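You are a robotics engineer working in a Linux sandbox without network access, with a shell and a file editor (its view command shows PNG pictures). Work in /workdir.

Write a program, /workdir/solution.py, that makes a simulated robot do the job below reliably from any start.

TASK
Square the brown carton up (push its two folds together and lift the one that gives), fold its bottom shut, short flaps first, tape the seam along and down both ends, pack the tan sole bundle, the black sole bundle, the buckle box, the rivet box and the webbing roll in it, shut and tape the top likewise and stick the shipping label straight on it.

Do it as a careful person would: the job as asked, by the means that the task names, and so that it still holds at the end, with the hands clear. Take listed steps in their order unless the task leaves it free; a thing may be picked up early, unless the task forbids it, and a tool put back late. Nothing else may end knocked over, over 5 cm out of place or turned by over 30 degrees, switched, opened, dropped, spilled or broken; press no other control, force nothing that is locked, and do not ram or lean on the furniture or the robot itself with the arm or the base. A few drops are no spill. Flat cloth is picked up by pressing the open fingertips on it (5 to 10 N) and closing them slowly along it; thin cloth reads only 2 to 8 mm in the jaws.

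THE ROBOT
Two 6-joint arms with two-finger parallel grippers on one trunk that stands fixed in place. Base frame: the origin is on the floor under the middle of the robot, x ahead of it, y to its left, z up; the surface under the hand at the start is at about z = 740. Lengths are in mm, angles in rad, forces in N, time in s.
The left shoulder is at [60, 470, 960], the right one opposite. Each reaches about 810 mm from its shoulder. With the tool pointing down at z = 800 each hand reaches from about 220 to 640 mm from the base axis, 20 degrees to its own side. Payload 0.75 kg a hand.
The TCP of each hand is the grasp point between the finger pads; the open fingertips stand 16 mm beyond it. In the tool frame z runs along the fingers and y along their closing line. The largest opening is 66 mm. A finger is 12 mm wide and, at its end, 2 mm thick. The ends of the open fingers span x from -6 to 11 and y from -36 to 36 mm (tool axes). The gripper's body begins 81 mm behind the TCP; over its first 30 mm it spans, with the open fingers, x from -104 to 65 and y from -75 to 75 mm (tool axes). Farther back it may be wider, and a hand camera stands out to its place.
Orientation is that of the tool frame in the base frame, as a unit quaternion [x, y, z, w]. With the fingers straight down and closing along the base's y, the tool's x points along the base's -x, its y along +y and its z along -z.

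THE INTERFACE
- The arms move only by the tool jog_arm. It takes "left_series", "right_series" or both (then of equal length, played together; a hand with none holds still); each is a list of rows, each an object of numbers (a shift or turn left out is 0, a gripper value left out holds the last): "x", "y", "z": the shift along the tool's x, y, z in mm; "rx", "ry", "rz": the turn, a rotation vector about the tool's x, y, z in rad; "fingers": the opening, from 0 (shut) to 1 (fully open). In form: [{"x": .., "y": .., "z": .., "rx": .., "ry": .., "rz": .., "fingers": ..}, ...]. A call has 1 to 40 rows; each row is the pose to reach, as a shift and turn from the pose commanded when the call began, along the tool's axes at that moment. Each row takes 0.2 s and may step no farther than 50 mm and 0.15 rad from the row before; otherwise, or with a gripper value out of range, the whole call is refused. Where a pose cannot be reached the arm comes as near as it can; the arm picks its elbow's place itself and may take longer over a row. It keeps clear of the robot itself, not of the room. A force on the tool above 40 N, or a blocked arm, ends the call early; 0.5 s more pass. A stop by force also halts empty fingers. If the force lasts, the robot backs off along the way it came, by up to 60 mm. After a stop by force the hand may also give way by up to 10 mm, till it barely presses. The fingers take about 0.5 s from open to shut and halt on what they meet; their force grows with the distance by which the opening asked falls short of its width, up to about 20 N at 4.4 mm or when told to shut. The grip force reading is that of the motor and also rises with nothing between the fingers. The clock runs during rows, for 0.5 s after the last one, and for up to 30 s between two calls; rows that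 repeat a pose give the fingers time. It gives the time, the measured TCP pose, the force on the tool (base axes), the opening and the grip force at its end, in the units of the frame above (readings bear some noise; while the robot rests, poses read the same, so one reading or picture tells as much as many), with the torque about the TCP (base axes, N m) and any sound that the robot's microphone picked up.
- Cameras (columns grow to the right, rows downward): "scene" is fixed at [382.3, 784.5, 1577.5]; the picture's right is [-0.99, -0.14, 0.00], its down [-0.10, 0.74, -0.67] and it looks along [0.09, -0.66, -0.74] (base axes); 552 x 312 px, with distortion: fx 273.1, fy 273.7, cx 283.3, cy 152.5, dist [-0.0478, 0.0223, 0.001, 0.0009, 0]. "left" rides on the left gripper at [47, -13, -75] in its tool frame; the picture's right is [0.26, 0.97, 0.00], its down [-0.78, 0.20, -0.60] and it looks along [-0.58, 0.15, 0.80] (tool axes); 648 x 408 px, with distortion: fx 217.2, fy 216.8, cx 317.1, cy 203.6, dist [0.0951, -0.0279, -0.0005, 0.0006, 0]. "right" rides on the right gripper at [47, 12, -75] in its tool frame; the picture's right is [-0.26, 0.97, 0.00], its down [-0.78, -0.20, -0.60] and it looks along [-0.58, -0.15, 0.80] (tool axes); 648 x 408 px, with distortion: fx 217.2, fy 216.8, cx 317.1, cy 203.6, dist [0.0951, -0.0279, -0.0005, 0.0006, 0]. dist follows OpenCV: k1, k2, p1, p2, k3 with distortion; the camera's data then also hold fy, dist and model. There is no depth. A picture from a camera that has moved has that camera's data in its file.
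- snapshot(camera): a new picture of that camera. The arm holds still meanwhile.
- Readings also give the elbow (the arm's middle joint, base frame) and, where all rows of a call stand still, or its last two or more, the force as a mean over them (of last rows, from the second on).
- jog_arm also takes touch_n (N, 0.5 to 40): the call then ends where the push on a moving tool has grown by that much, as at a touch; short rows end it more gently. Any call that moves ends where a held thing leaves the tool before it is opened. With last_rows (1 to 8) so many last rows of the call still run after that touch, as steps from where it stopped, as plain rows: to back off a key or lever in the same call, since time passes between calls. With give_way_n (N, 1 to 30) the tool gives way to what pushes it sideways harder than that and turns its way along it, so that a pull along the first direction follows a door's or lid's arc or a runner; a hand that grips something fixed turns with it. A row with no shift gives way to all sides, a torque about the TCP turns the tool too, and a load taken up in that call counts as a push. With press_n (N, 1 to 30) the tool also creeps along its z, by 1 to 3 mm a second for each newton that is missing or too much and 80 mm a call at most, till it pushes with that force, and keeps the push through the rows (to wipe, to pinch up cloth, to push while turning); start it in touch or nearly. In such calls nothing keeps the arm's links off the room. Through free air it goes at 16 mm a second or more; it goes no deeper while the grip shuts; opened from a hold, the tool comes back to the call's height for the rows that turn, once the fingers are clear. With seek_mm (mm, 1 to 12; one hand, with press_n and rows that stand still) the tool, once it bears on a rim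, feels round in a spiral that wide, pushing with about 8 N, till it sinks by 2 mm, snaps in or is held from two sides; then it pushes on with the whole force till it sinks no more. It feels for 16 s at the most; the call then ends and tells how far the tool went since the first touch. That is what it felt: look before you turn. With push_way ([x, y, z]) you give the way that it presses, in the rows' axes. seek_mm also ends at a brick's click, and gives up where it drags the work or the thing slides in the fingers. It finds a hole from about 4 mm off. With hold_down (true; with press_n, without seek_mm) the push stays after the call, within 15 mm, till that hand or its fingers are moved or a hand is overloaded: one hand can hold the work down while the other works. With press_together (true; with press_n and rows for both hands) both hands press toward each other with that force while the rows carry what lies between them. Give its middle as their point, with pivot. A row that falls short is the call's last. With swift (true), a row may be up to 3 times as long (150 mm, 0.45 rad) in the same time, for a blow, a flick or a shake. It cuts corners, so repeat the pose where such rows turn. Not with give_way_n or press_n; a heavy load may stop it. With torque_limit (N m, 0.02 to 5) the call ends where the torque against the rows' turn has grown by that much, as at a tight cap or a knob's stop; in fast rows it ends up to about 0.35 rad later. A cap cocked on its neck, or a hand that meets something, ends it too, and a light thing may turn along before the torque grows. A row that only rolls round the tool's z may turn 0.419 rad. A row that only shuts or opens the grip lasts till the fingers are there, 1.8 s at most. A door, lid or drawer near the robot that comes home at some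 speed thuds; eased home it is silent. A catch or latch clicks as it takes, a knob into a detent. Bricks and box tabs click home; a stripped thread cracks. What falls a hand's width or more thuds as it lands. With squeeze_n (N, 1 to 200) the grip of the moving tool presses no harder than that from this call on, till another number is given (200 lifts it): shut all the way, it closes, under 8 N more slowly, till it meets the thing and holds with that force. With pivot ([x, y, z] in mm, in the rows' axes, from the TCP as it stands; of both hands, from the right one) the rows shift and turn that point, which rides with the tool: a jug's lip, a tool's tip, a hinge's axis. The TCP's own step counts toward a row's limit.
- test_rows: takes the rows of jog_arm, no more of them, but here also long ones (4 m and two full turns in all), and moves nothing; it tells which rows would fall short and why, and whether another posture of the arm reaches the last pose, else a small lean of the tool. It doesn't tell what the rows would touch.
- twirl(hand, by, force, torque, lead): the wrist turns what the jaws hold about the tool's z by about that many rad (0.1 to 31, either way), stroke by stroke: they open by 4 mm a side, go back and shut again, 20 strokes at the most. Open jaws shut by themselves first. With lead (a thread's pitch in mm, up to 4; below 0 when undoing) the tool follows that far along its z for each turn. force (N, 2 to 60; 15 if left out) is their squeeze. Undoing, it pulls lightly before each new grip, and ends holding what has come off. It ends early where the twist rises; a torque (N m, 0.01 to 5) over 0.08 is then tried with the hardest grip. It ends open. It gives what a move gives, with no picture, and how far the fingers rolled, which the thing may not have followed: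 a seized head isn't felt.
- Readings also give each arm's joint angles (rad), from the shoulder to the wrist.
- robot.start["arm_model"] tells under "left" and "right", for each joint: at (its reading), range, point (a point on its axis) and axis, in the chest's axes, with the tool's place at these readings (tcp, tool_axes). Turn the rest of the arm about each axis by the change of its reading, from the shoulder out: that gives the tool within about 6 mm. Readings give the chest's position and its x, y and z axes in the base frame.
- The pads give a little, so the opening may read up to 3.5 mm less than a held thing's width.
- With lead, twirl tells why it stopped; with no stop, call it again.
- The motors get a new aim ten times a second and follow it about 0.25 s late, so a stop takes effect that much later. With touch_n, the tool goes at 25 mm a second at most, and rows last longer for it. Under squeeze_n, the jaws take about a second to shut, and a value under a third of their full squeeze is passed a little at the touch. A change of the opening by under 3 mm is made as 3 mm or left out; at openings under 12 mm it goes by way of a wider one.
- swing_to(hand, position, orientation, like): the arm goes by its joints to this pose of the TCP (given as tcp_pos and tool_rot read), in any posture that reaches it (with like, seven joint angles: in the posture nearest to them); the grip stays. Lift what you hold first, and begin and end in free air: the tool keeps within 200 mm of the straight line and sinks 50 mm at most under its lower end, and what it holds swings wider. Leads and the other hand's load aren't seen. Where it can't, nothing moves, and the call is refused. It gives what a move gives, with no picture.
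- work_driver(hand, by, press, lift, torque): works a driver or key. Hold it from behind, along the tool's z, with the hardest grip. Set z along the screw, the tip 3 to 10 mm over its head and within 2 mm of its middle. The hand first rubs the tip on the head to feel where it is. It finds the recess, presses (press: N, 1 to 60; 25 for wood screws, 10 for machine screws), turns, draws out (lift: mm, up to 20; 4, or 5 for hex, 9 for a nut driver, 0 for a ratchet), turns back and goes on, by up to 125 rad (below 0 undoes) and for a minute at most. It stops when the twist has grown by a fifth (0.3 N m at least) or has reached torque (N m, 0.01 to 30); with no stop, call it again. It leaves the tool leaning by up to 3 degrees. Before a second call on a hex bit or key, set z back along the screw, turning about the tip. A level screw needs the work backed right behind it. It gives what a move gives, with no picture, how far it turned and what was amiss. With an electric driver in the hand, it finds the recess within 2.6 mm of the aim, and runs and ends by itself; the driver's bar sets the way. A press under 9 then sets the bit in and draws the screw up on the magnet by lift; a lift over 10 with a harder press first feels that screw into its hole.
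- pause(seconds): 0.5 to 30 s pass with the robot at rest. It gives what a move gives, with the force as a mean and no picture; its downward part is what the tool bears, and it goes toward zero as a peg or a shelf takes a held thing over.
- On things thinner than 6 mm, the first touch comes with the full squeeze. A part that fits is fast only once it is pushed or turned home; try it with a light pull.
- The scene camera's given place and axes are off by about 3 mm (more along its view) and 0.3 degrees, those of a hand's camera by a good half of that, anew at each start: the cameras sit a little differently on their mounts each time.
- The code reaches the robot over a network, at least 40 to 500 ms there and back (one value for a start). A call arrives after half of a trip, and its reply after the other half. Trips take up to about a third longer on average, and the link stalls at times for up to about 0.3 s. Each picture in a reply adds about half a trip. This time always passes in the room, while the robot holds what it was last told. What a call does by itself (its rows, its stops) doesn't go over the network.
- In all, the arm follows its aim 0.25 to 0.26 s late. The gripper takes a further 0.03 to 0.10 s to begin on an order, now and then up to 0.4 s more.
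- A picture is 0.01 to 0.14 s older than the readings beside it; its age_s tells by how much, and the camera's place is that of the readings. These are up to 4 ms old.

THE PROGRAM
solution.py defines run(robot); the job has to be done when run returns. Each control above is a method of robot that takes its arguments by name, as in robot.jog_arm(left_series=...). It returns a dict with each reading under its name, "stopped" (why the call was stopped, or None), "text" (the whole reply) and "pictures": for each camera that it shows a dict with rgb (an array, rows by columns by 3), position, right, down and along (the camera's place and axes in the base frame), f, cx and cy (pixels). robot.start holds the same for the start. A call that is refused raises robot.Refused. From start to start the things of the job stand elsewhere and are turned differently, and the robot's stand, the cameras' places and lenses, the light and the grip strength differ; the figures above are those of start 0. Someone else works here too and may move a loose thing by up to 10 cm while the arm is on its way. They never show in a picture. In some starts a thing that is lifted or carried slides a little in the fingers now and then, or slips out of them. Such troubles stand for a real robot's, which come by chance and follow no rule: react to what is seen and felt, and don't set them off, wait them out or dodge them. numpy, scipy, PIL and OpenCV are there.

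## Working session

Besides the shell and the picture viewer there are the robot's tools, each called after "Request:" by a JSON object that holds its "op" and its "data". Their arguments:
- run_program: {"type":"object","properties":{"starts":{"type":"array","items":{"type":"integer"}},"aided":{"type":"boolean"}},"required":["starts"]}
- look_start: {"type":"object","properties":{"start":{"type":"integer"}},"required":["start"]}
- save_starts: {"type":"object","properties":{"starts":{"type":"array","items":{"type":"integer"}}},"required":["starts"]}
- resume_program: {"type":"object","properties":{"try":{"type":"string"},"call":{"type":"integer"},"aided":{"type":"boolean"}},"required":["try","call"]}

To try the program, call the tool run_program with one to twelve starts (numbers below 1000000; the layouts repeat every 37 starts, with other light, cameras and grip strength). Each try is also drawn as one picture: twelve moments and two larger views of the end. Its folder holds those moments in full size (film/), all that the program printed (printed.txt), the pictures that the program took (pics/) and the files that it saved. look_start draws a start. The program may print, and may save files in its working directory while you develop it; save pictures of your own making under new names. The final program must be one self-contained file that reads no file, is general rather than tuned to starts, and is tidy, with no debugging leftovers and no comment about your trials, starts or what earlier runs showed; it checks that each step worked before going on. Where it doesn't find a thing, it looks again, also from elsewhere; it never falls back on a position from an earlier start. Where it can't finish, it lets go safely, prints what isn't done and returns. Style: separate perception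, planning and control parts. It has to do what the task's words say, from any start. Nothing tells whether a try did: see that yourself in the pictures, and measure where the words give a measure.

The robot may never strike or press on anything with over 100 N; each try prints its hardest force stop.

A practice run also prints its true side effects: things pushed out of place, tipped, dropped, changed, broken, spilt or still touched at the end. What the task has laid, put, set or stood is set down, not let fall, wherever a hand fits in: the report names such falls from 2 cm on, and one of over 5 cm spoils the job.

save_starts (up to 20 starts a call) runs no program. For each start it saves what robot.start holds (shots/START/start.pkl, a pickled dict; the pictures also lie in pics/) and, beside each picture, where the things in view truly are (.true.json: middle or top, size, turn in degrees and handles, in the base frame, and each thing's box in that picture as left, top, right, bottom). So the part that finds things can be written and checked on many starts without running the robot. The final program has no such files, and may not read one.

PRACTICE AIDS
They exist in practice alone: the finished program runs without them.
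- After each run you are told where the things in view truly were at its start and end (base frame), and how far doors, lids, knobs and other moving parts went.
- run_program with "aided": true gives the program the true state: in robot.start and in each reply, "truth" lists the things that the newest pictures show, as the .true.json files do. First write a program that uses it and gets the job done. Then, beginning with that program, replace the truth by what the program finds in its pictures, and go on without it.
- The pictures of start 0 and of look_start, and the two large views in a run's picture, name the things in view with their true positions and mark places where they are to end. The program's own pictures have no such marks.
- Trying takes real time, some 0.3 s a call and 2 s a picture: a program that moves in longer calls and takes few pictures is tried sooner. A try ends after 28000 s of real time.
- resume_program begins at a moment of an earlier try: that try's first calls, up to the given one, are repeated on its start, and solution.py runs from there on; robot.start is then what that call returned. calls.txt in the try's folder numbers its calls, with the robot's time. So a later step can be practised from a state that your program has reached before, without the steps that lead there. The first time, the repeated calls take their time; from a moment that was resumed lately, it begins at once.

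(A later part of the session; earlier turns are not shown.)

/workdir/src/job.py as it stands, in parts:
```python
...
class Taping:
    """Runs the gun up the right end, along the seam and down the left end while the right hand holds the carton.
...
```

View /workdir/runs/107_start549/film.png

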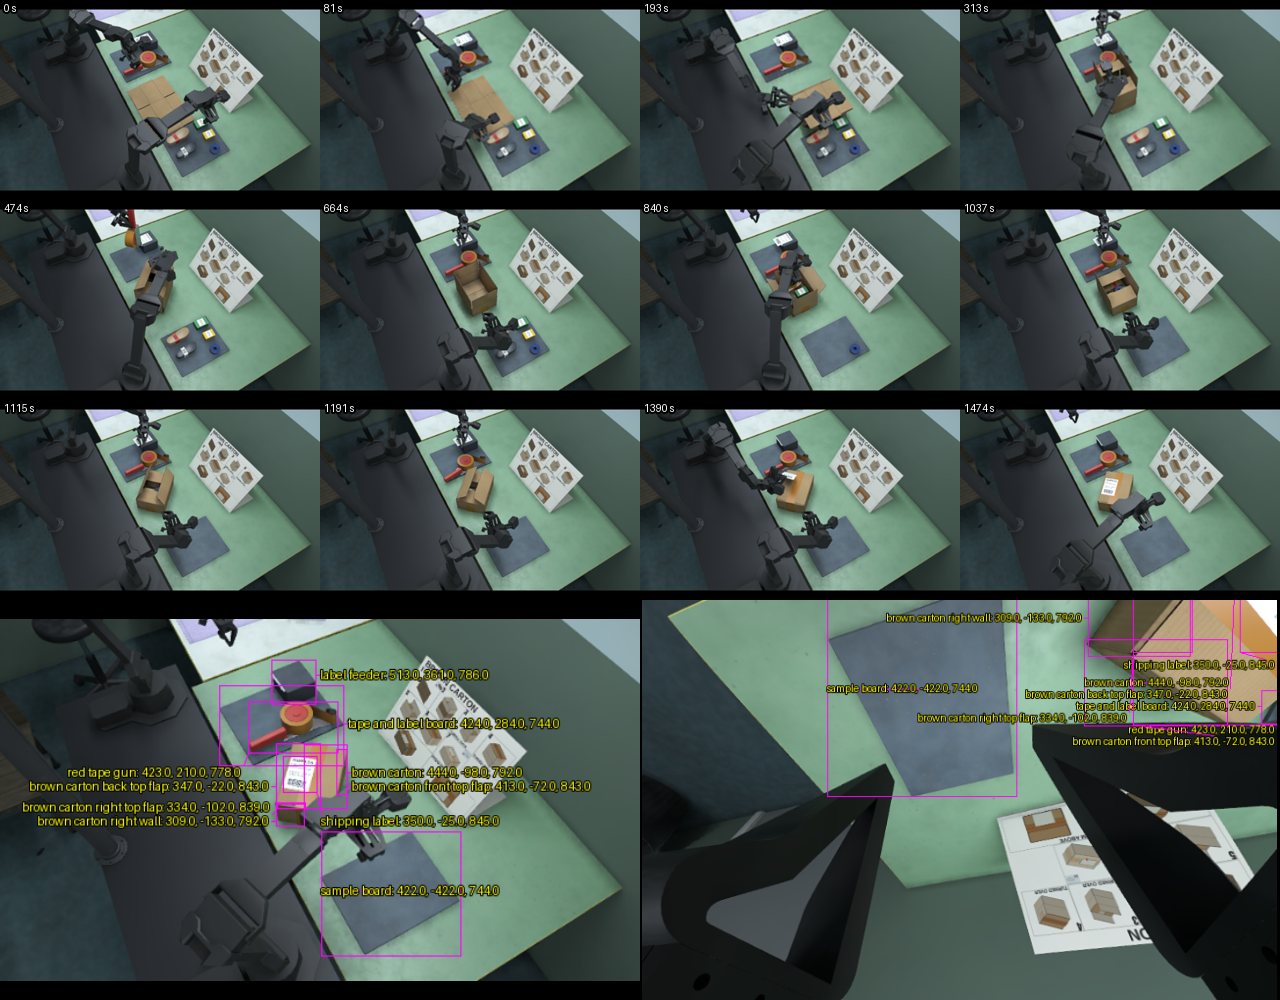

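```bash
cd /workdir && for r in runs/107_*; do echo $r: $(cat $r/printed.txt); done; head -30 runs/107_start549/calls.txt | cut -c1-200; cat midviews.py
```

```text
runs/107_start519:
runs/107_start522:
runs/107_start525:
runs/107_start528:
runs/107_start531:
runs/107_start534:
runs/107_start537:
runs/107_start540:
runs/107_start543:
runs/107_start546: Trouble: the right hand has missed the flap
runs/107_start549: Trouble: a move was stopped: stopped in row 9 (left hand): the held thing left the tool; the commanded pose is now the measured one
runs/107_start552:
1 3.1 s jog_arm
2 3.3 s snapshot
3 3.7 s snapshot
4 4.1 s snapshot
5 7.0 s jog_arm
6 7.3 s snapshot
7 7.7 s snapshot
8 13.0 s jog_arm
9 13.2 s snapshot
10 13.6 s snapshot
11 18.9 s jog_arm
12 19.2 s snapshot
13 19.6 s snapshot
14 20.0 s snapshot
15 24.3 s jog_arm
16 24.6 s snapshot
17 25.0 s snapshot
18 30.4 s jog_arm
19 30.6 s snapshot
20 31.0 s snapshot
21 36.4 s jog_arm
22 36.6 s snapshot
23 37.1 s snapshot
24 37.5 s snapshot
25 50.2 s jog_arm
26 50.5 s snapshot
27 52.6 s jog_arm
28 52.8 s snapshot
29 57.6 s jog_arm
30 57.9 s snapshot
"""midviews.py OUT RUN... : bottom seam (left, right) and the packed carton of each unaided run"""
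import sys,glob,json,cv2,numpy as np,os
from endviews import centre
def seq(run):
    fs=sorted(glob.glob(f'runs/{run}/pics/*.png'),key=lambda p:int(os.path.basename(p).split('_')[0]))
    return [(int(os.path.basename(f).split('_')[0]),os.path.basename(f).split('_')[1][:-4],f,json.load(open(f[:-4]+'.json'))) for f in fs]
def pick(run):
    S=seq(run)
    # gun checks: right camera looking nearly level
    level=[i for i,s in enumerate(S) if s[1]=='right' and abs(s[3]['along'][2])<0.42 and s[0]>60]
    first=level[0]; last=level[-1]
    triples=[i for i in range(len(S)-2) if [s[1] for s in S[i:i+3]]==['left','right','scene'] and S[i+2][0]-S[i][0]==2]
    group=[i for i in level if S[i][0]-S[first][0]<150][-1]
    def orange(i):
        h=cv2.cvtColor(cv2.imread(S[i][2]),cv2.COLOR_BGR2HSV)[20:300,180:460]; b=(h[...,0]>8)&(h[...,0]<24)&(h[...,2]>110)&(h[...,1]>40)
        med=np.median(h[...,1][b]) if b.any() else 255
        return np.sum(b&(h[...,1]>med+45))
    t=max([i for i in triples if 250<S[i][0]<0.56*S[-1][0]],key=orange)
    top=[i for i in level if S[last][0]-S[i][0]<150][0]
    # packing: right pictures looking steeply down, not followed by a scene picture
    alone=[i for i in range(t+3,top) if S[i][1]=='right' and S[i-1][1]=='scene' and S[i-2][1]=='right' and S[i-3][1]=='right' and S[i+1][1]!='scene']
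    return S[t][2],S[t+1][2],S[alone[-1]][2]
ims=[]
for run in sys.argv[2:]:
    for f in pick(run):
        im=centre(f) if len(ims)%3<2 else cv2.resize(cv2.imread(f)[:300,130:505],(320,256))
        cv2.putText(im,run[-3:]+' '+os.path.basename(f)[:-4],(3,14),0,.5,(0,255,255),1); ims.append(cv2.resize(im,(260,208),interpolation=cv2.INTER_AREA))
cols=6; H,W=ims[0].shape[:2]; M=np.zeros(((len(ims)+cols-1)//cols*H,cols*W,3),np.uint8)
for k,i in enumerate(ims): M[k//cols*H:k//cols*H+H,k%cols*W:k%cols*W+W]=i
cv2.imwrite(sys.argv[1],M)
```

```bash
cd /workdir
sed -n '/^\(5[5-9][0-9]\|6[0-3][0-9]\) /p' runs/107_start549/calls.txt | grep -n -i "stop\|left the\|swing" | head; grep -c . runs/107_start549/calls.txt; grep -v "jog_arm$\|snapshot$" runs/107_start549/calls.txt | head -20
```

```text
89:638 1182.0 s swing_to
759
93 162.4 s pause
139 254.6 s pause
160 299.9 s pause
199 371.9 s pause
204 381.1 s pause
224 416.8 s pause
349 685.9 s pause
496 917.2 s pause
499 924.8 s pause
521 968.8 s pause
546 1018.3 s pause
586 1092.5 s pause
591 1102.0 s pause
611 1137.3 s pause
635 1178.2 s pause
638 1182.0 s swing_to
```

Request:
{"op": "run_program", "data": {"starts": [557,560,563,566,569,572,575,578,581,584,587,590]}}

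```text
start 557: the program ran to its end; ended at 1294 s after 722 calls; force stops 0; side effects: none; picture: runs/108_start557/film.png
truly, at the start (base frame, mm): tan sole bundle middle [402.0, -246.0, 768.0], turned -85.0 degrees; brown carton inside top [388.0, 87.0, 823.0], turned -83.0 degrees; black sole bundle middle [405.0, -335.0, 768.0], turned -85.0 degrees; buckle box middle [556.0, -232.0, 767.0], turned -92.0 degrees; rivet box middle [559.0, -310.0, 765.0], turned -92.0 degrees; webbing roll middle [547.0, -394.0, 761.0], turned -88.0 degrees; shipping label middle [519.0, 455.0, 824.0], turned -94.0 degrees; brown carton left bottom flap middle [342.0, 112.0, 748.0], turned to 0.0 degrees (shut 90.0, open 0.0); brown carton front bottom flap middle [342.0, 81.0, 742.0], turned to 0.0 degrees (shut 90.0, open 0.0); brown carton back bottom flap middle [362.0, -77.0, 751.0], turned to 0.0 degrees (shut 90.0, open 0.0); brown carton right bottom flap middle [370.0, -107.0, 745.0], turned to -0.0 degrees (shut 90.0, open 0.0); brown carton left wall middle [429.0, 123.0, 748.0], turned to 2.0 degrees (shut 90.0, open 0.0); brown carton back wall middle [453.0, -66.0, 751.0], turned to 178.0 degrees (shut 90.0, open 0.0); brown carton right wall middle [457.0, -96.0, 745.0], turned to 2.0 degrees (shut 90.0, open 0.0); sample board middle [469.0, -318.0, 744.0], turned -88.0 degrees; brown carton right top flap middle [543.0, -85.0, 745.0], turned to -0.0 degrees (shut 90.0, open 0.0)
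truly, at the end (base frame, mm): brown carton middle [448.0, -73.0, 792.0], turned -124.0 degrees; shipping label middle [343.0, -8.0, 845.0], turned -34.0 degrees; red tape gun middle [439.0, 309.0, 778.0], turned -3.0 degrees; tape and label board middle [449.0, 384.0, 744.0], turned -94.0 degrees; sample board middle [469.0, -319.0, 744.0], turned -88.0 degrees; label feeder middle [545.0, 453.0, 786.0], turned -94.0 degrees; brown carton right top flap middle [340.0, -88.0, 839.0], turned to 90.0 degrees (shut 90.0, open 0.0); brown carton right wall middle [317.0, -122.0, 792.0], turned to 89.5 degrees (shut 90.0, open 0.0); brown carton front top flap middle [414.0, -51.0, 843.0], turned to 90.3 degrees (shut 90.0, open 0.0); brown carton left top flap middle [419.0, 31.0, 839.0], turned to 90.0 degrees (shut 90.0, open 0.0); brown carton left wall middle [441.0, 65.0, 792.0], turned to 89.5 degrees (shut 90.0, open 0.0); brown carton back top flap middle [344.0, -6.0, 843.0], turned to 90.2 degrees (shut 90.0, open 0.0)
truly, parts that move: brown carton left bottom flap turns from 90 (shut) to 0 (open) degrees: 0 at the start, 0 to 135.1 on the way, 89.7 at the end; brown carton front bottom flap turns from 90 (shut) to 0 (open) degrees: 0 at the start, -1.6 to 90.3 on the way, 90.1 at the end; brown carton back bottom flap turns from 90 (shut) to 0 (open) degrees: 0 at the start, -5.7 to 90.3 on the way, 90 at the end; brown carton right bottom flap turns from 90 (shut) to 0 (open) degrees: -0 at the start, -0 to 139.8 on the way, 89.7 at the end; brown carton left wall turns from 90 (shut) to 0 (open) degrees: 2 at the start, 2 to 135 on the way, 89.5 at the end; brown carton back wall turns from 90 (shut) to 0 (open) degrees: 178 at the start, 45 to 178 on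 the way, 90.5 at the end; brown carton right wall turns from 90 (shut) to 0 (open) degrees: 2 at the start, 2 to 135 on the way, 89.5 at the end; brown carton right top flap turns from 90 (shut) to 0 (open) degrees: -0 at the start, -0 to 135.3 on the way, 90 at the end

start 560: the program ran to its end; ended at 1355 s after 734 calls; force stops 0; side effects: none; picture: runs/108_start560/film.png
truly, at the start (base frame, mm): tan sole bundle middle [433.0, -285.0, 768.0], turned -100.0 degrees; brown carton inside top [401.0, 59.0, 823.0], turned -106.0 degrees; black sole bundle middle [412.0, -373.0, 768.0], turned -100.0 degrees; buckle box middle [585.0, -313.0, 767.0], turned -107.0 degrees; rivet box middle [568.0, -389.0, 765.0], turned -107.0 degrees; webbing roll middle [534.0, -466.0, 761.0], turned -103.0 degrees; shipping label middle [525.0, 410.0, 824.0], turned -90.0 degrees; brown carton left bottom flap middle [368.0, 100.0, 748.0], turned to 0.0 degrees (shut 90.0, open 0.0); brown carton front bottom flap middle [356.0, 72.0, 742.0], turned to 0.0 degrees (shut 90.0, open 0.0); brown carton back wall middle [399.0, -107.0, 751.0], turned to 178.0 degrees (shut 90.0, open 0.0); brown carton left wall middle [452.0, 76.0, 748.0], turned to 2.0 degrees (shut 90.0, open 0.0); brown carton back bottom flap middle [312.0, -81.0, 751.0], turned to 0.0 degrees (shut 90.0, open 0.0); brown carton back top flap middle [487.0, -132.0, 751.0], turned to 0.0 degrees (shut 90.0, open 0.0); sample board middle [479.0, -373.0, 744.0], turned -103.0 degrees; brown carton left top flap middle [536.0, 52.0, 748.0], turned to 0.0 degrees (shut 90.0, open 0.0); red tape gun middle [453.0, 261.0, 778.0], turned 0.0 degrees
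truly, at the end (base frame, mm): brown carton middle [440.0, -73.0, 792.0], turned -130.0 degrees; shipping label middle [348.0, 3.0, 845.0], turned -40.0 degrees; red tape gun middle [456.0, 261.0, 778.0], turned 0.0 degrees; tape and label board middle [460.0, 335.0, 744.0], turned -90.0 degrees; sample board middle [479.0, -373.0, 744.0], turned -103.0 degrees; label feeder middle [551.0, 410.0, 786.0], turned -90.0 degrees; brown carton right top flap middle [332.0, -74.0, 839.0], turned to 90.0 degrees (shut 90.0, open 0.0); brown carton right wall middle [306.0, -105.0, 792.0], turned to 90.0 degrees (shut 90.0, open 0.0); brown carton front top flap middle [410.0, -47.0, 843.0], turned to 90.3 degrees (shut 90.0, open 0.0); brown carton left top flap middle [424.0, 34.0, 839.0], turned to 90.0 degrees (shut 90.0, open 0.0); brown carton back top flap middle [347.0, 7.0, 843.0], turned to 90.2 degrees (shut 90.0, open 0.0); brown carton left wall middle [451.0, 65.0, 792.0], turned to 90.0 degrees (shut 90.0, open 0.0); brown carton back wall middle [316.0, 33.0, 792.0], turned to 90.0 degrees (shut 90.0, open 0.0)
truly, parts that move: brown carton left bottom flap turns from 90 (shut) to 0 (open) degrees: 0 at the start, -0.1 to 133.2 on the way, 89.8 at the end; brown carton front bottom flap turns from 90 (shut) to 0 (open) degrees: 0 at the start, 0 to 90.3 on the way, 90.1 at the end; brown carton back wall turns from 90 (shut) to 0 (open) degrees: 178 at the start, 45 to 178 on the way, 90 at the end; brown carton left wall turns from 90 (shut) to 0 (open) degrees: 2 at the start, 2 to 135 on the way, 90 at the end; brown carton back bottom flap turns from 90 (shut) to 0 (open) degrees: 0 at the start, -5.7 to 90.3 on the way, 90 at the end; brown carton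 back top flap turns from 90 (shut) to 0 (open) degrees: 0 at the start, -74.7 to 90.3 on the way, 90.2 at the end; brown carton left top flap turns from 90 (shut) to 0 (open) degrees: 0 at the start, 0 to 134.5 on the way, 90 at the end; brown carton right top flap turns from 90 (shut) to 0 (open) degrees: -0 at the start, -0 to 136 on the way, 90 at the end

start 563: the program ran to its end; ended at 1464 s after 725 calls; force stops 0; side effects: none; picture: runs/108_start563/film.png
truly, at the start (base frame, mm): brown carton middle [431.0, 90.0, 742.0], turned -97.0 degrees; tan sole bundle middle [493.0, -246.0, 768.0], turned -94.0 degrees; brown carton inside top [387.0, 96.0, 823.0], turned -97.0 degrees; black sole bundle middle [482.0, -335.0, 768.0], turned -94.0 degrees; buckle box middle [648.0, -257.0, 767.0], turned -101.0 degrees; rivet box middle [639.0, -334.0, 765.0], turned -101.0 degrees; webbing roll middle [614.0, -415.0, 761.0], turned -97.0 degrees; shipping label middle [582.0, 460.0, 824.0], turned -91.0 degrees; brown carton left bottom flap middle [348.0, 131.0, 748.0], turned to 0.0 degrees (shut 90.0, open 0.0); brown carton front bottom flap middle [340.0, 101.0, 742.0], turned to 0.0 degrees (shut 90.0, open 0.0); brown carton left wall middle [435.0, 120.0, 748.0], turned to 2.0 degrees (shut 90.0, open 0.0); brown carton back bottom flap middle [321.0, -57.0, 751.0], turned to 0.0 degrees (shut 90.0, open 0.0); brown carton back wall middle [411.0, -69.0, 751.0], turned to 178.0 degrees (shut 90.0, open 0.0); brown carton left top flap middle [522.0, 109.0, 748.0], turned to 0.0 degrees (shut 90.0, open 0.0); brown carton front top flap middle [522.0, 79.0, 742.0], turned to 0.0 degrees (shut 90.0, open 0.0); brown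 carton back top flap middle [502.0, -80.0, 751.0], turned to 0.0 degrees (shut 90.0, open 0.0)
truly, at the end (base frame, mm): brown carton middle [448.0, -76.0, 792.0], turned -138.0 degrees; shipping label middle [365.0, 13.0, 845.0], turned -48.0 degrees; red tape gun middle [510.0, 316.0, 778.0], turned 0.0 degrees; tape and label board middle [515.0, 387.0, 744.0], turned -91.0 degrees; brown carton right top flap middle [341.0, -63.0, 839.0], turned to 90.0 degrees (shut 90.0, open 0.0); sample board middle [549.0, -328.0, 744.0], turned -97.0 degrees; brown carton right wall middle [311.0, -90.0, 792.0], turned to 90.2 degrees (shut 90.0, open 0.0); label feeder middle [608.0, 460.0, 786.0], turned -91.0 degrees; brown carton front top flap middle [421.0, -46.0, 843.0], turned to 90.3 degrees (shut 90.0, open 0.0); brown carton back top flap middle [366.0, 16.0, 843.0], turned to 90.2 degrees (shut 90.0, open 0.0); brown carton left top flap middle [446.0, 33.0, 839.0], turned to 90.0 degrees (shut 90.0, open 0.0); brown carton back wall middle [339.0, 46.0, 792.0], turned to 89.8 degrees (shut 90.0, open 0.0); brown carton left wall middle [476.0, 60.0, 792.0], turned to 90.2 degrees (shut 90.0, open 0.0)
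truly, parts that move: brown carton left bottom flap turns from 90 (shut) to 0 (open) degrees: 0 at the start, 0 to 131.8 on the way, 89.8 at the end; brown carton front bottom flap turns from 90 (shut) to 0 (open) degrees: 0 at the start, -0.3 to 90.3 on the way, 90.1 at the end; brown carton left wall turns from 90 (shut) to 0 (open) degrees: 2 at the start, 2 to 135 on the way, 90.2 at the end; brown carton back bottom flap turns from 90 (shut) to 0 (open) degrees: 0 at the start, -6 to 90.3 on the way, 90 at the end; brown carton back wall turns from 90 (shut) to 0 (open) degrees: 178 at the start, 45 to 178 on the way, 89.8 at the end; brown carton left top flap turns from 90 (shut) to 0 (open) degrees: 0 at the start, 0 to 134.4 on the way, 90 at the end; brown carton front top flap turns from 90 (shut) to 0 (open) degrees: 0 at the start, -77.8 to 90.3 on the way, 90.3 at the end; brown carton back top flap turns from 90 (shut) to 0 (open) degrees: 0 at the start, -75.9 to 90.3 on the way, 90.2 at the end

start 566: the program ran to its end; ended at 1548 s after 718 calls; force stops 0; side effects: none; picture: runs/108_start566/film.png
truly, at the start (base frame, mm): brown carton middle [364.0, 94.0, 742.0], turned -93.0 degrees; tan sole bundle middle [387.0, -232.0, 768.0], turned -91.0 degrees; brown carton inside top [319.0, 96.0, 823.0], turned -93.0 degrees; black sole bundle middle [380.0, -322.0, 768.0], turned -91.0 degrees; buckle box middle [542.0, -235.0, 767.0], turned -98.0 degrees; rivet box middle [536.0, -313.0, 765.0], turned -98.0 degrees; webbing roll middle [516.0, -395.0, 761.0], turned -94.0 degrees; shipping label middle [490.0, 457.0, 824.0], turned -91.0 degrees; brown carton left wall middle [366.0, 124.0, 748.0], turned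 to 2.0 degrees (shut 90.0, open 0.0); brown carton left bottom flap middle [278.0, 129.0, 748.0], turned to 0.0 degrees (shut 90.0, open 0.0); brown carton front bottom flap middle [273.0, 99.0, 742.0], turned to 0.0 degrees (shut 90.0, open 0.0); brown carton left top flap middle [453.0, 119.0, 748.0], turned to 0.0 degrees (shut 90.0, open 0.0); brown carton front top flap middle [455.0, 89.0, 742.0], turned to 0.0 degrees (shut 90.0, open 0.0); brown carton back wall middle [356.0, -66.0, 751.0], turned to 178.0 degrees (shut 90.0, open 0.0); brown carton back bottom flap middle [265.0, -61.0, 751.0], turned to 0.0 degrees (shut 90.0, open 0.0); red tape gun middle [415.0, 309.0, 778.0], turned -1.0 degrees
truly, at the end (base frame, mm): brown carton middle [448.0, -75.0, 792.0], turned -128.0 degrees; shipping label middle [354.0, 1.0, 845.0], turned -38.0 degrees; red tape gun middle [421.0, 312.0, 778.0], turned -1.0 degrees; tape and label board middle [423.0, 383.0, 744.0], turned -91.0 degrees; sample board middle [446.0, -312.0, 744.0], turned -94.0 degrees; label feeder middle [516.0, 456.0, 786.0], turned -91.0 degrees; brown carton right top flap middle [340.0, -80.0, 839.0], turned to 90.0 degrees (shut 90.0, open 0.0); brown carton right wall middle [315.0, -112.0, 792.0], turned to 90.1 degrees (shut 90.0, open 0.0); brown carton front top flap middle [416.0, -50.0, 843.0], turned to 90.3 degrees (shut 90.0, open 0.0); brown carton left top flap middle [428.0, 32.0, 839.0], turned to 90.0 degrees (shut 90.0, open 0.0); brown carton left wall middle [453.0, 64.0, 792.0], turned to 90.1 degrees (shut 90.0, open 0.0); brown carton back top flap middle [352.0, 1.0, 843.0], turned to 90.2 degrees (shut 90.0, open 0.0); brown carton back wall middle [320.0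, 26.0, 792.0], turned to 89.9 degrees (shut 90.0, open 0.0)
truly, parts that move: brown carton left wall turns from 90 (shut) to 0 (open) degrees: 2 at the start, 2 to 135 on the way, 90.1 at the end; brown carton left bottom flap turns from 90 (shut) to 0 (open) degrees: 0 at the start, 0 to 135.4 on the way, 89.7 at the end; brown carton front bottom flap turns from 90 (shut) to 0 (open) degrees: 0 at the start, -1.3 to 90.3 on the way, 90 at the end; brown carton left top flap turns from 90 (shut) to 0 (open) degrees: 0 at the start, 0 to 133.1 on the way, 90 at the end; brown carton front top flap turns from 90 (shut) to 0 (open) degrees: 0 at the start, -78.4 to 90.3 on the way, 90.3 at the end; brown carton back wall turns from 90 (shut) to 0 (open) degrees: 178 at the start, 45 to 178 on the way, 89.9 at the end; brown carton back bottom flap turns from 90 (shut) to 0 (open) degrees: 0 at the start, -5.4 to 90.3 on the way, 90 at the end; brown carton right wall turns from 90 (shut) to 0 (open) degrees: 2 at the start, 2 to 93.2 on the way, 90.1 at the end

start 569: the program ran to its end; ended at 1534 s after 750 calls; force stops 0; side effects: none; picture: runs/108_start569/film.png
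truly, at the start (base frame, mm): brown carton middle [443.0, 199.0, 742.0], turned -91.0 degrees; tan sole bundle middle [403.0, -127.0, 768.0], turned -87.0 degrees; brown carton inside top [398.0, 200.0, 823.0], turned -91.0 degrees; black sole bundle middle [402.0, -217.0, 768.0], turned -87.0 degrees; buckle box middle [558.0, -120.0, 767.0], turned -94.0 degrees; rivet box middle [557.0, -198.0, 765.0], turned -94.0 degrees; webbing roll middle [542.0, -281.0, 761.0], turned -90.0 degrees; shipping label middle [550.0, 555.0, 824.0], turned -92.0 degrees; brown carton left bottom flap middle [356.0, 231.0, 748.0], turned to 0.0 degrees (shut 90.0, open 0.0); brown carton left wall middle [443.0, 229.0, 748.0], turned to 2.0 degrees (shut 90.0, open 0.0); brown carton front bottom flap middle [352.0, 200.0, 742.0], turned to 0.0 degrees (shut 90.0, open 0.0); red tape gun middle [473.0, 408.0, 778.0], turned -2.0 degrees; brown carton left top flap middle [531.0, 228.0, 748.0], turned to 0.0 degrees (shut 90.0, open 0.0); brown carton front top flap middle [534.0, 198.0, 742.0], turned to 0.0 degrees (shut 90.0, open 0.0); tape and label board middle [482.0, 483.0, 744.0], turned -92.0 degrees; brown carton back bottom flap middle [349.0, 41.0, 751.0], turned to 0.0 degrees (shut 90.0, open 0.0)
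truly, at the end (base frame, mm): brown carton middle [450.0, 12.0, 792.0], turned -127.0 degrees; shipping label middle [351.0, 80.0, 845.0], turned -37.0 degrees; red tape gun middle [475.0, 411.0, 778.0], turned -2.0 degrees; brown carton left top flap middle [427.0, 118.0, 839.0], turned to 90.0 degrees (shut 90.0, open 0.0); brown carton back top flap middle [351.0, 85.0, 843.0], turned to 90.2 degrees (shut 90.0, open 0.0); tape and label board middle [483.0, 482.0, 744.0], turned -92.0 degrees; brown carton left wall middle [452.0, 150.0, 792.0], turned to 89.5 degrees (shut 90.0, open 0.0); brown carton back wall middle [319.0, 110.0, 792.0], turned to 90.5 degrees (shut 90.0, open 0.0); sample board middle [467.0, -203.0, 744.0], turned -90.0 degrees; label feeder middle [577.0, 554.0, 786.0], turned -92.0 degrees; brown carton front top flap middle [417.0, 37.0, 843.0], turned to 90.3 degrees (shut 90.0, open 0.0); brown carton right top flap middle [341.0, 4.0, 839.0], turned to 90.0 degrees (shut 90.0, open 0.0); brown carton right wall middle [317.0, -28.0, 792.0], turned to 89.5 degrees (shut 90.0, open 0.0)
truly, parts that move: brown carton left bottom flap turns from 90 (shut) to 0 (open) degrees: 0 at the start, 0 to 134.9 on the way, 89.7 at the end; brown carton left wall turns from 90 (shut) to 0 (open) degrees: 2 at the start, 2 to 135 on the way, 89.5 at the end; brown carton front bottom flap turns from 90 (shut) to 0 (open) degrees: 0 at the start, -1.1 to 90.3 on the way, 90 at the end; brown carton left top flap turns from 90 (shut) to 0 (open) degrees: 0 at the start, 0 to 134.5 on the way, 90 at the end; brown carton front top flap turns from 90 (shut) to 0 (open) degrees: 0 at the start, -78.6 to 90.3 on the way, 90.3 at the end; brown carton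 back bottom flap turns from 90 (shut) to 0 (open) degrees: 0 at the start, -5.9 to 90.3 on the way, 90 at the end; brown carton back wall turns from 90 (shut) to 0 (open) degrees: 178 at the start, 45 to 178 on the way, 90.5 at the end; brown carton right wall turns from 90 (shut) to 0 (open) degrees: 2 at the start, 2 to 92.5 on the way, 89.5 at the end

start 572: the program ran to its end; ended at 1568 s after 757 calls; force stops 0; side effects: none; picture: runs/108_start572/film.png
truly, at the start (base frame, mm): tan sole bundle middle [491.0, -268.0, 768.0], turned -90.0 degrees; brown carton inside top [438.0, 63.0, 823.0], turned -96.0 degrees; black sole bundle middle [486.0, -358.0, 768.0], turned -90.0 degrees; buckle box middle [646.0, -270.0, 767.0], turned -97.0 degrees; rivet box middle [642.0, -348.0, 765.0], turned -97.0 degrees; webbing roll middle [622.0, -430.0, 761.0], turned -93.0 degrees; shipping label middle [561.0, 408.0, 824.0], turned -89.0 degrees; brown carton left bottom flap middle [398.0, 97.0, 748.0], turned to 0.0 degrees (shut 90.0, open 0.0); brown carton front bottom flap middle [391.0, 68.0, 742.0], turned to 0.0 degrees (shut 90.0, open 0.0); brown carton left wall middle [485.0, 88.0, 748.0], turned to 2.0 degrees (shut 90.0, open 0.0); brown carton back bottom flap middle [374.0, -91.0, 751.0], turned to 0.0 degrees (shut 90.0, open 0.0); red tape gun middle [493.0, 257.0, 778.0], turned 1.0 degrees; brown carton right wall middle [461.0, -131.0, 745.0], turned to 2.0 degrees (shut 90.0, open 0.0); brown carton back wall middle [464.0, -101.0, 751.0], turned to 178.0 degrees (shut 90.0, open 0.0); brown carton left top flap middle [572.0, 78.0, 748.0], turned to 0.0 degrees (shut 90.0, open 0.0); brown carton front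 top flap middle [573.0, 48.0, 742.0], turned to 0.0 degrees (shut 90.0, open 0.0)
truly, at the end (base frame, mm): brown carton middle [454.0, -70.0, 792.0], turned -125.0 degrees; shipping label middle [350.0, -2.0, 845.0], turned -34.0 degrees; red tape gun middle [493.0, 257.0, 778.0], turned 0.0 degrees; tape and label board middle [498.0, 332.0, 744.0], turned -89.0 degrees; brown carton right top flap middle [346.0, -82.0, 839.0], turned to 90.0 degrees (shut 90.0, open 0.0); brown carton right wall middle [323.0, -115.0, 792.0], turned to 90.0 degrees (shut 90.0, open 0.0); label feeder middle [587.0, 409.0, 786.0], turned -89.0 degrees; sample board middle [552.0, -347.0, 744.0], turned -93.0 degrees; brown carton front top flap middle [420.0, -47.0, 843.0], turned to 90.3 degrees (shut 90.0, open 0.0); brown carton left top flap middle [427.0, 35.0, 839.0], turned to 90.0 degrees (shut 90.0, open 0.0); brown carton left wall middle [450.0, 69.0, 792.0], turned to 90.0 degrees (shut 90.0, open 0.0); brown carton back top flap middle [353.0, 0.0, 843.0], turned to 90.2 degrees (shut 90.0, open 0.0); brown carton back wall middle [319.0, 23.0, 792.0], turned to 90.0 degrees (shut 90.0, open 0.0)
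truly, parts that move: brown carton left bottom flap turns from 90 (shut) to 0 (open) degrees: 0 at the start, 0 to 136.5 on the way, 89.7 at the end; brown carton front bottom flap turns from 90 (shut) to 0 (open) degrees: 0 at the start, -1.5 to 90.3 on the way, 90 at the end; brown carton left wall turns from 90 (shut) to 0 (open) degrees: 2 at the start, 2 to 135 on the way, 90 at the end; brown carton back bottom flap turns from 90 (shut) to 0 (open) degrees: 0 at the start, -5.3 to 90.3 on the way, 90 at the end; brown carton right wall turns from 90 (shut) to 0 (open) degrees: 2 at the start, 2 to 92.3 on the way, 90 at the end; brown carton back wall turns from 90 (shut) to 0 (open) degrees: 178 at the start, 45 to 178 on the way, 90 at the end; brown carton left top flap turns from 90 (shut) to 0 (open) degrees: 0 at the start, 0 to 134.9 on the way, 90 at the end; brown carton front top flap turns from 90 (shut) to 0 (open) degrees: 0 at the start, -76.9 to 90.3 on the way, 90.3 at the end

start 575: the program ran to its end; ended at 1378 s after 769 calls; force stops 0; side effects: none; picture: runs/108_start575/film.png
truly, at the start (base frame, mm): brown carton middle [378.0, 48.0, 742.0], turned -87.0 degrees; tan sole bundle middle [359.0, -280.0, 768.0], turned -82.0 degrees; brown carton inside top [333.0, 46.0, 823.0], turned -87.0 degrees; black sole bundle middle [367.0, -370.0, 768.0], turned -82.0 degrees; buckle box middle [513.0, -259.0, 767.0], turned -89.0 degrees; rivet box middle [519.0, -337.0, 765.0], turned -89.0 degrees; webbing roll middle [511.0, -421.0, 761.0], turned -85.0 degrees; shipping label middle [503.0, 409.0, 824.0], turned -92.0 degrees; brown carton left bottom flap middle [288.0, 73.0, 748.0], turned to 0.0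 degrees (shut 90.0, open 0.0); sample board middle [430.0, -349.0, 744.0], turned -85.0 degrees; brown carton front bottom flap middle [286.0, 43.0, 742.0], turned to 0.0 degrees (shut 90.0, open 0.0); brown carton left wall middle [376.0, 79.0, 748.0], turned to 2.0 degrees (shut 90.0, open 0.0); brown carton right wall middle [389.0, -141.0, 745.0], turned to 2.0 degrees (shut 90.0, open 0.0); brown carton back bottom flap middle [296.0, -117.0, 751.0], turned to 0.0 degrees (shut 90.0, open 0.0); brown carton back wall middle [387.0, -111.0, 751.0], turned to 178.0 degrees (shut 90.0, open 0.0); brown carton right top flap middle [476.0, -136.0, 745.0], turned to -0.0 degrees (shut 90.0, open 0.0)
truly, at the end (base frame, mm): brown carton middle [442.0, -77.0, 792.0], turned -125.0 degrees; shipping label middle [341.0, -14.0, 845.0], turned -36.0 degrees; red tape gun middle [428.0, 264.0, 778.0], turned 0.0 degrees; sample board middle [430.0, -349.0, 744.0], turned -85.0 degrees; tape and label board middle [436.0, 336.0, 744.0], turned -92.0 degrees; label feeder middle [529.0, 409.0, 786.0], turned -92.0 degrees; brown carton right top flap middle [334.0, -88.0, 839.0], turned to 90.0 degrees (shut 90.0, open 0.0); brown carton right wall middle [310.0, -121.0, 792.0], turned to 90.0 degrees (shut 90.0, open 0.0); brown carton front top flap middle [408.0, -54.0, 843.0], turned to 90.3 degrees (shut 90.0, open 0.0); brown carton left top flap middle [416.0, 28.0, 839.0], turned to 90.0 degrees (shut 90.0, open 0.0); brown carton left wall middle [440.0, 61.0, 792.0], turned to 90.0 degrees (shut 90.0, open 0.0); brown carton back top flap middle [341.0, -6.0, 843.0], turned to 90.2 degrees (shut 90.0, open 0.0)
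truly, parts that move: brown carton left bottom flap turns from 90 (shut) to 0 (open) degrees: 0 at the start, 0 to 132.5 on the way, 89.8 at the end; brown carton front bottom flap turns from 90 (shut) to 0 (open) degrees: 0 at the start, -0.4 to 90.3 on the way, 90 at the end; brown carton left wall turns from 90 (shut) to 0 (open) degrees: 2 at the start, 2 to 135 on the way, 90 at the end; brown carton right wall turns from 90 (shut) to 0 (open) degrees: 2 at the start, 2 to 93.5 on the way, 90 at the end; brown carton back bottom flap turns from 90 (shut) to 0 (open) degrees: 0 at the start, -6.5 to 90.3 on the way, 90 at the end; brown carton back wall turns from 90 (shut) to 0 (open) degrees: 178 at the start, 45 to 178 on the way, 90 at the end; brown carton right top flap turns from 90 (shut) to 0 (open) degrees: -0 at the start, -0 to 135.7 on the way, 90 at the end; brown carton left top flap turns from 90 (shut) to 0 (open) degrees: 0 at the start, 0 to 136.4 on the way, 90 at the end

start 578: the program ran to its end; ended at 1307 s after 717 calls; force stops 0; side effects: none; picture: runs/108_start578/film.png
truly, at the start (base frame, mm): tan sole bundle middle [405.0, -199.0, 768.0], turned -87.0 degrees; brown carton inside top [422.0, 157.0, 823.0], turned -85.0 degrees; black sole bundle middle [405.0, -289.0, 768.0], turned -87.0 degrees; buckle box middle [560.0, -191.0, 767.0], turned -94.0 degrees; rivet box middle [560.0, -269.0, 765.0], turned -94.0 degrees; webbing roll middle [545.0, -352.0, 761.0], turned -90.0 degrees; shipping label middle [525.0, 510.0, 824.0], turned -90.0 degrees; brown carton left bottom flap middle [377.0, 184.0, 748.0], turned to 0.0 degrees (shut 90.0, open 0.0); brown carton front bottom flap middle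 [376.0, 154.0, 742.0], turned to 0.0 degrees (shut 90.0, open 0.0); brown carton left wall middle [465.0, 191.0, 748.0], turned to 2.0 degrees (shut 90.0, open 0.0); sample board middle [470.0, -274.0, 744.0], turned -90.0 degrees; brown carton right bottom flap middle [395.0, -36.0, 745.0], turned to -0.0 degrees (shut 90.0, open 0.0); red tape gun middle [454.0, 360.0, 778.0], turned 0.0 degrees; brown carton left top flap middle [552.0, 198.0, 748.0], turned to 0.0 degrees (shut 90.0, open 0.0); brown carton back bottom flap middle [388.0, -6.0, 751.0], turned to 0.0 degrees (shut 90.0, open 0.0); brown carton front top flap middle [558.0, 168.0, 742.0], turned to 0.0 degrees (shut 90.0, open 0.0)
truly, at the end (base frame, mm): brown carton middle [444.0, -59.0, 792.0], turned -126.0 degrees; shipping label middle [347.0, 9.0, 845.0], turned -36.0 degrees; red tape gun middle [457.0, 359.0, 778.0], turned 0.0 degrees; tape and label board middle [460.0, 435.0, 744.0], turned -90.0 degrees; sample board middle [470.0, -274.0, 744.0], turned -90.0 degrees; brown carton right top flap middle [336.0, -68.0, 839.0], turned to 90.0 degrees (shut 90.0, open 0.0); label feeder middle [551.0, 510.0, 786.0], turned -90.0 degrees; brown carton right wall middle [312.0, -101.0, 792.0], turned to 90.0 degrees (shut 90.0, open 0.0); brown carton left top flap middle [419.0, 47.0, 839.0], turned to 90.0 degrees (shut 90.0, open 0.0); brown carton front top flap middle [411.0, -35.0, 843.0], turned to 90.3 degrees (shut 90.0, open 0.0); brown carton left wall middle [443.0, 80.0, 792.0], turned to 90.0 degrees (shut 90.0, open 0.0); brown carton back top flap middle [345.0, 14.0, 843.0], turned to 90.2 degrees (shut 90.0, open 0.0); brown carton back wall middle [312.0, 37.0, 792.0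], turned to 90.0 degrees (shut 90.0, open 0.0)
truly, parts that move: brown carton left bottom flap turns from 90 (shut) to 0 (open) degrees: 0 at the start, 0 to 136.3 on the way, 89.7 at the end; brown carton front bottom flap turns from 90 (shut) to 0 (open) degrees: 0 at the start, -0.9 to 90.3 on the way, 90.1 at the end; brown carton left wall turns from 90 (shut) to 0 (open) degrees: 2 at the start, 2 to 135 on the way, 90 at the end; brown carton right bottom flap turns from 90 (shut) to 0 (open) degrees: -0 at the start, -0 to 132.7 on the way, 89.7 at the end; brown carton left top flap turns from 90 (shut) to 0 (open) degrees: 0 at the start, 0 to 134.8 on the way, 90 at the end; brown carton back bottom flap turns from 90 (shut) to 0 (open) degrees: 0 at the start, -5.9 to 90.3 on the way, 90 at the end; brown carton front top flap turns from 90 (shut) to 0 (open) degrees: 0 at the start, -78.3 to 90.3 on the way, 90.3 at the end; brown carton back wall turns from 90 (shut) to 0 (open) degrees: 178 at the start, 45 to 178 on the way, 90 at the end

start 581: the program ran to its end; ended at 1490 s after 753 calls; force stops 0; side effects: none; picture: runs/108_start581/film.png
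truly, at the start (base frame, mm): brown carton middle [459.0, 94.0, 742.0], turned -80.0 degrees; tan sole bundle middle [446.0, -253.0, 768.0], turned -74.0 degrees; brown carton inside top [415.0, 86.0, 823.0], turned -80.0 degrees; black sole bundle middle [466.0, -340.0, 768.0], turned -74.0 degrees; buckle box middle [595.0, -211.0, 767.0], turned -81.0 degrees; rivet box middle [612.0, -287.0, 765.0], turned -81.0 degrees; webbing roll middle [616.0, -371.0, 761.0], turned -77.0 degrees; shipping label middle [575.0, 460.0, 824.0], turned -90.0 degrees; brown carton left bottom flap middle [367.0, 108.0, 748.0], turned to 0.0 degrees (shut 90.0, open 0.0); brown carton front bottom flap middle [369.0, 78.0, 742.0], turned to 0.0 degrees (shut 90.0, open 0.0); brown carton left wall middle [453.0, 124.0, 748.0], turned to 2.0 degrees (shut 90.0, open 0.0); brown carton back bottom flap middle [398.0, -80.0, 751.0], turned to 0.0 degrees (shut 90.0, open 0.0); brown carton left top flap middle [539.0, 140.0, 748.0], turned to 0.0 degrees (shut 90.0, open 0.0); brown carton back wall middle [488.0, -63.0, 751.0], turned to 178.0 degrees (shut 90.0, open 0.0); brown carton front top flap middle [549.0, 111.0, 742.0], turned to 0.0 degrees (shut 90.0, open 0.0); red tape gun middle [504.0, 310.0, 778.0], turned 0.0 degrees
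truly, at the end (base frame, mm): brown carton middle [442.0, -82.0, 792.0], turned -132.0 degrees; shipping label middle [352.0, -1.0, 845.0], turned -42.0 degrees; red tape gun middle [506.0, 314.0, 778.0], turned 1.0 degrees; tape and label board middle [510.0, 385.0, 744.0], turned -90.0 degrees; brown carton right top flap middle [333.0, -80.0, 839.0], turned to 90.0 degrees (shut 90.0, open 0.0); sample board middle [526.0, -311.0, 744.0], turned -77.0 degrees; brown carton right wall middle [306.0, -110.0, 792.0], turned to 89.9 degrees (shut 90.0, open 0.0); brown carton front top flap middle [411.0, -54.0, 843.0], turned to 90.3 degrees (shut 90.0, open 0.0); label feeder middle [601.0, 460.0, 786.0], turned -90.0 degrees; brown carton left top flap middle [428.0, 26.0, 839.0], turned to 90.0 degrees (shut 90.0, open 0.0); brown carton back top flap middle [350.0, 0.0, 843.0], turned to 90.2 degrees (shut 90.0, open 0.0); brown carton left wall middle [455.0, 56.0, 792.0], turned to 89.9 degrees (shut 90.0, open 0.0); brown carton back wall middle [320.0, 28.0, 792.0], turned to 90.1 degrees (shut 90.0, open 0.0)
truly, parts that move: brown carton left bottom flap turns from 90 (shut) to 0 (open) degrees: 0 at the start, 0 to 131.5 on the way, 89.7 at the end; brown carton front bottom flap turns from 90 (shut) to 0 (open) degrees: 0 at the start, -0.8 to 90.3 on the way, 90.1 at the end; brown carton left wall turns from 90 (shut) to 0 (open) degrees: 2 at the start, 2 to 135 on the way, 89.9 at the end; brown carton back bottom flap turns from 90 (shut) to 0 (open) degrees: 0 at the start, -6 to 90.3 on the way, 90 at the end; brown carton left top flap turns from 90 (shut) to 0 (open) degrees: 0 at the start, 0 to 134.1 on the way, 90 at the end; brown carton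 back wall turns from 90 (shut) to 0 (open) degrees: 178 at the start, 45 to 178 on the way, 90.1 at the end; brown carton front top flap turns from 90 (shut) to 0 (open) degrees: 0 at the start, -75.1 to 90.3 on the way, 90.3 at the end; brown carton right bottom flap turns from 90 (shut) to 0 (open) degrees: -0 at the start, -0 to 135.9 on the way, 89.7 at the end
Trouble: the fingers have missed the tan sole bundle

start 584: the program ran to its end; ended at 1393 s after 732 calls; force stops 0; side effects: none; picture: runs/108_start584/film.png
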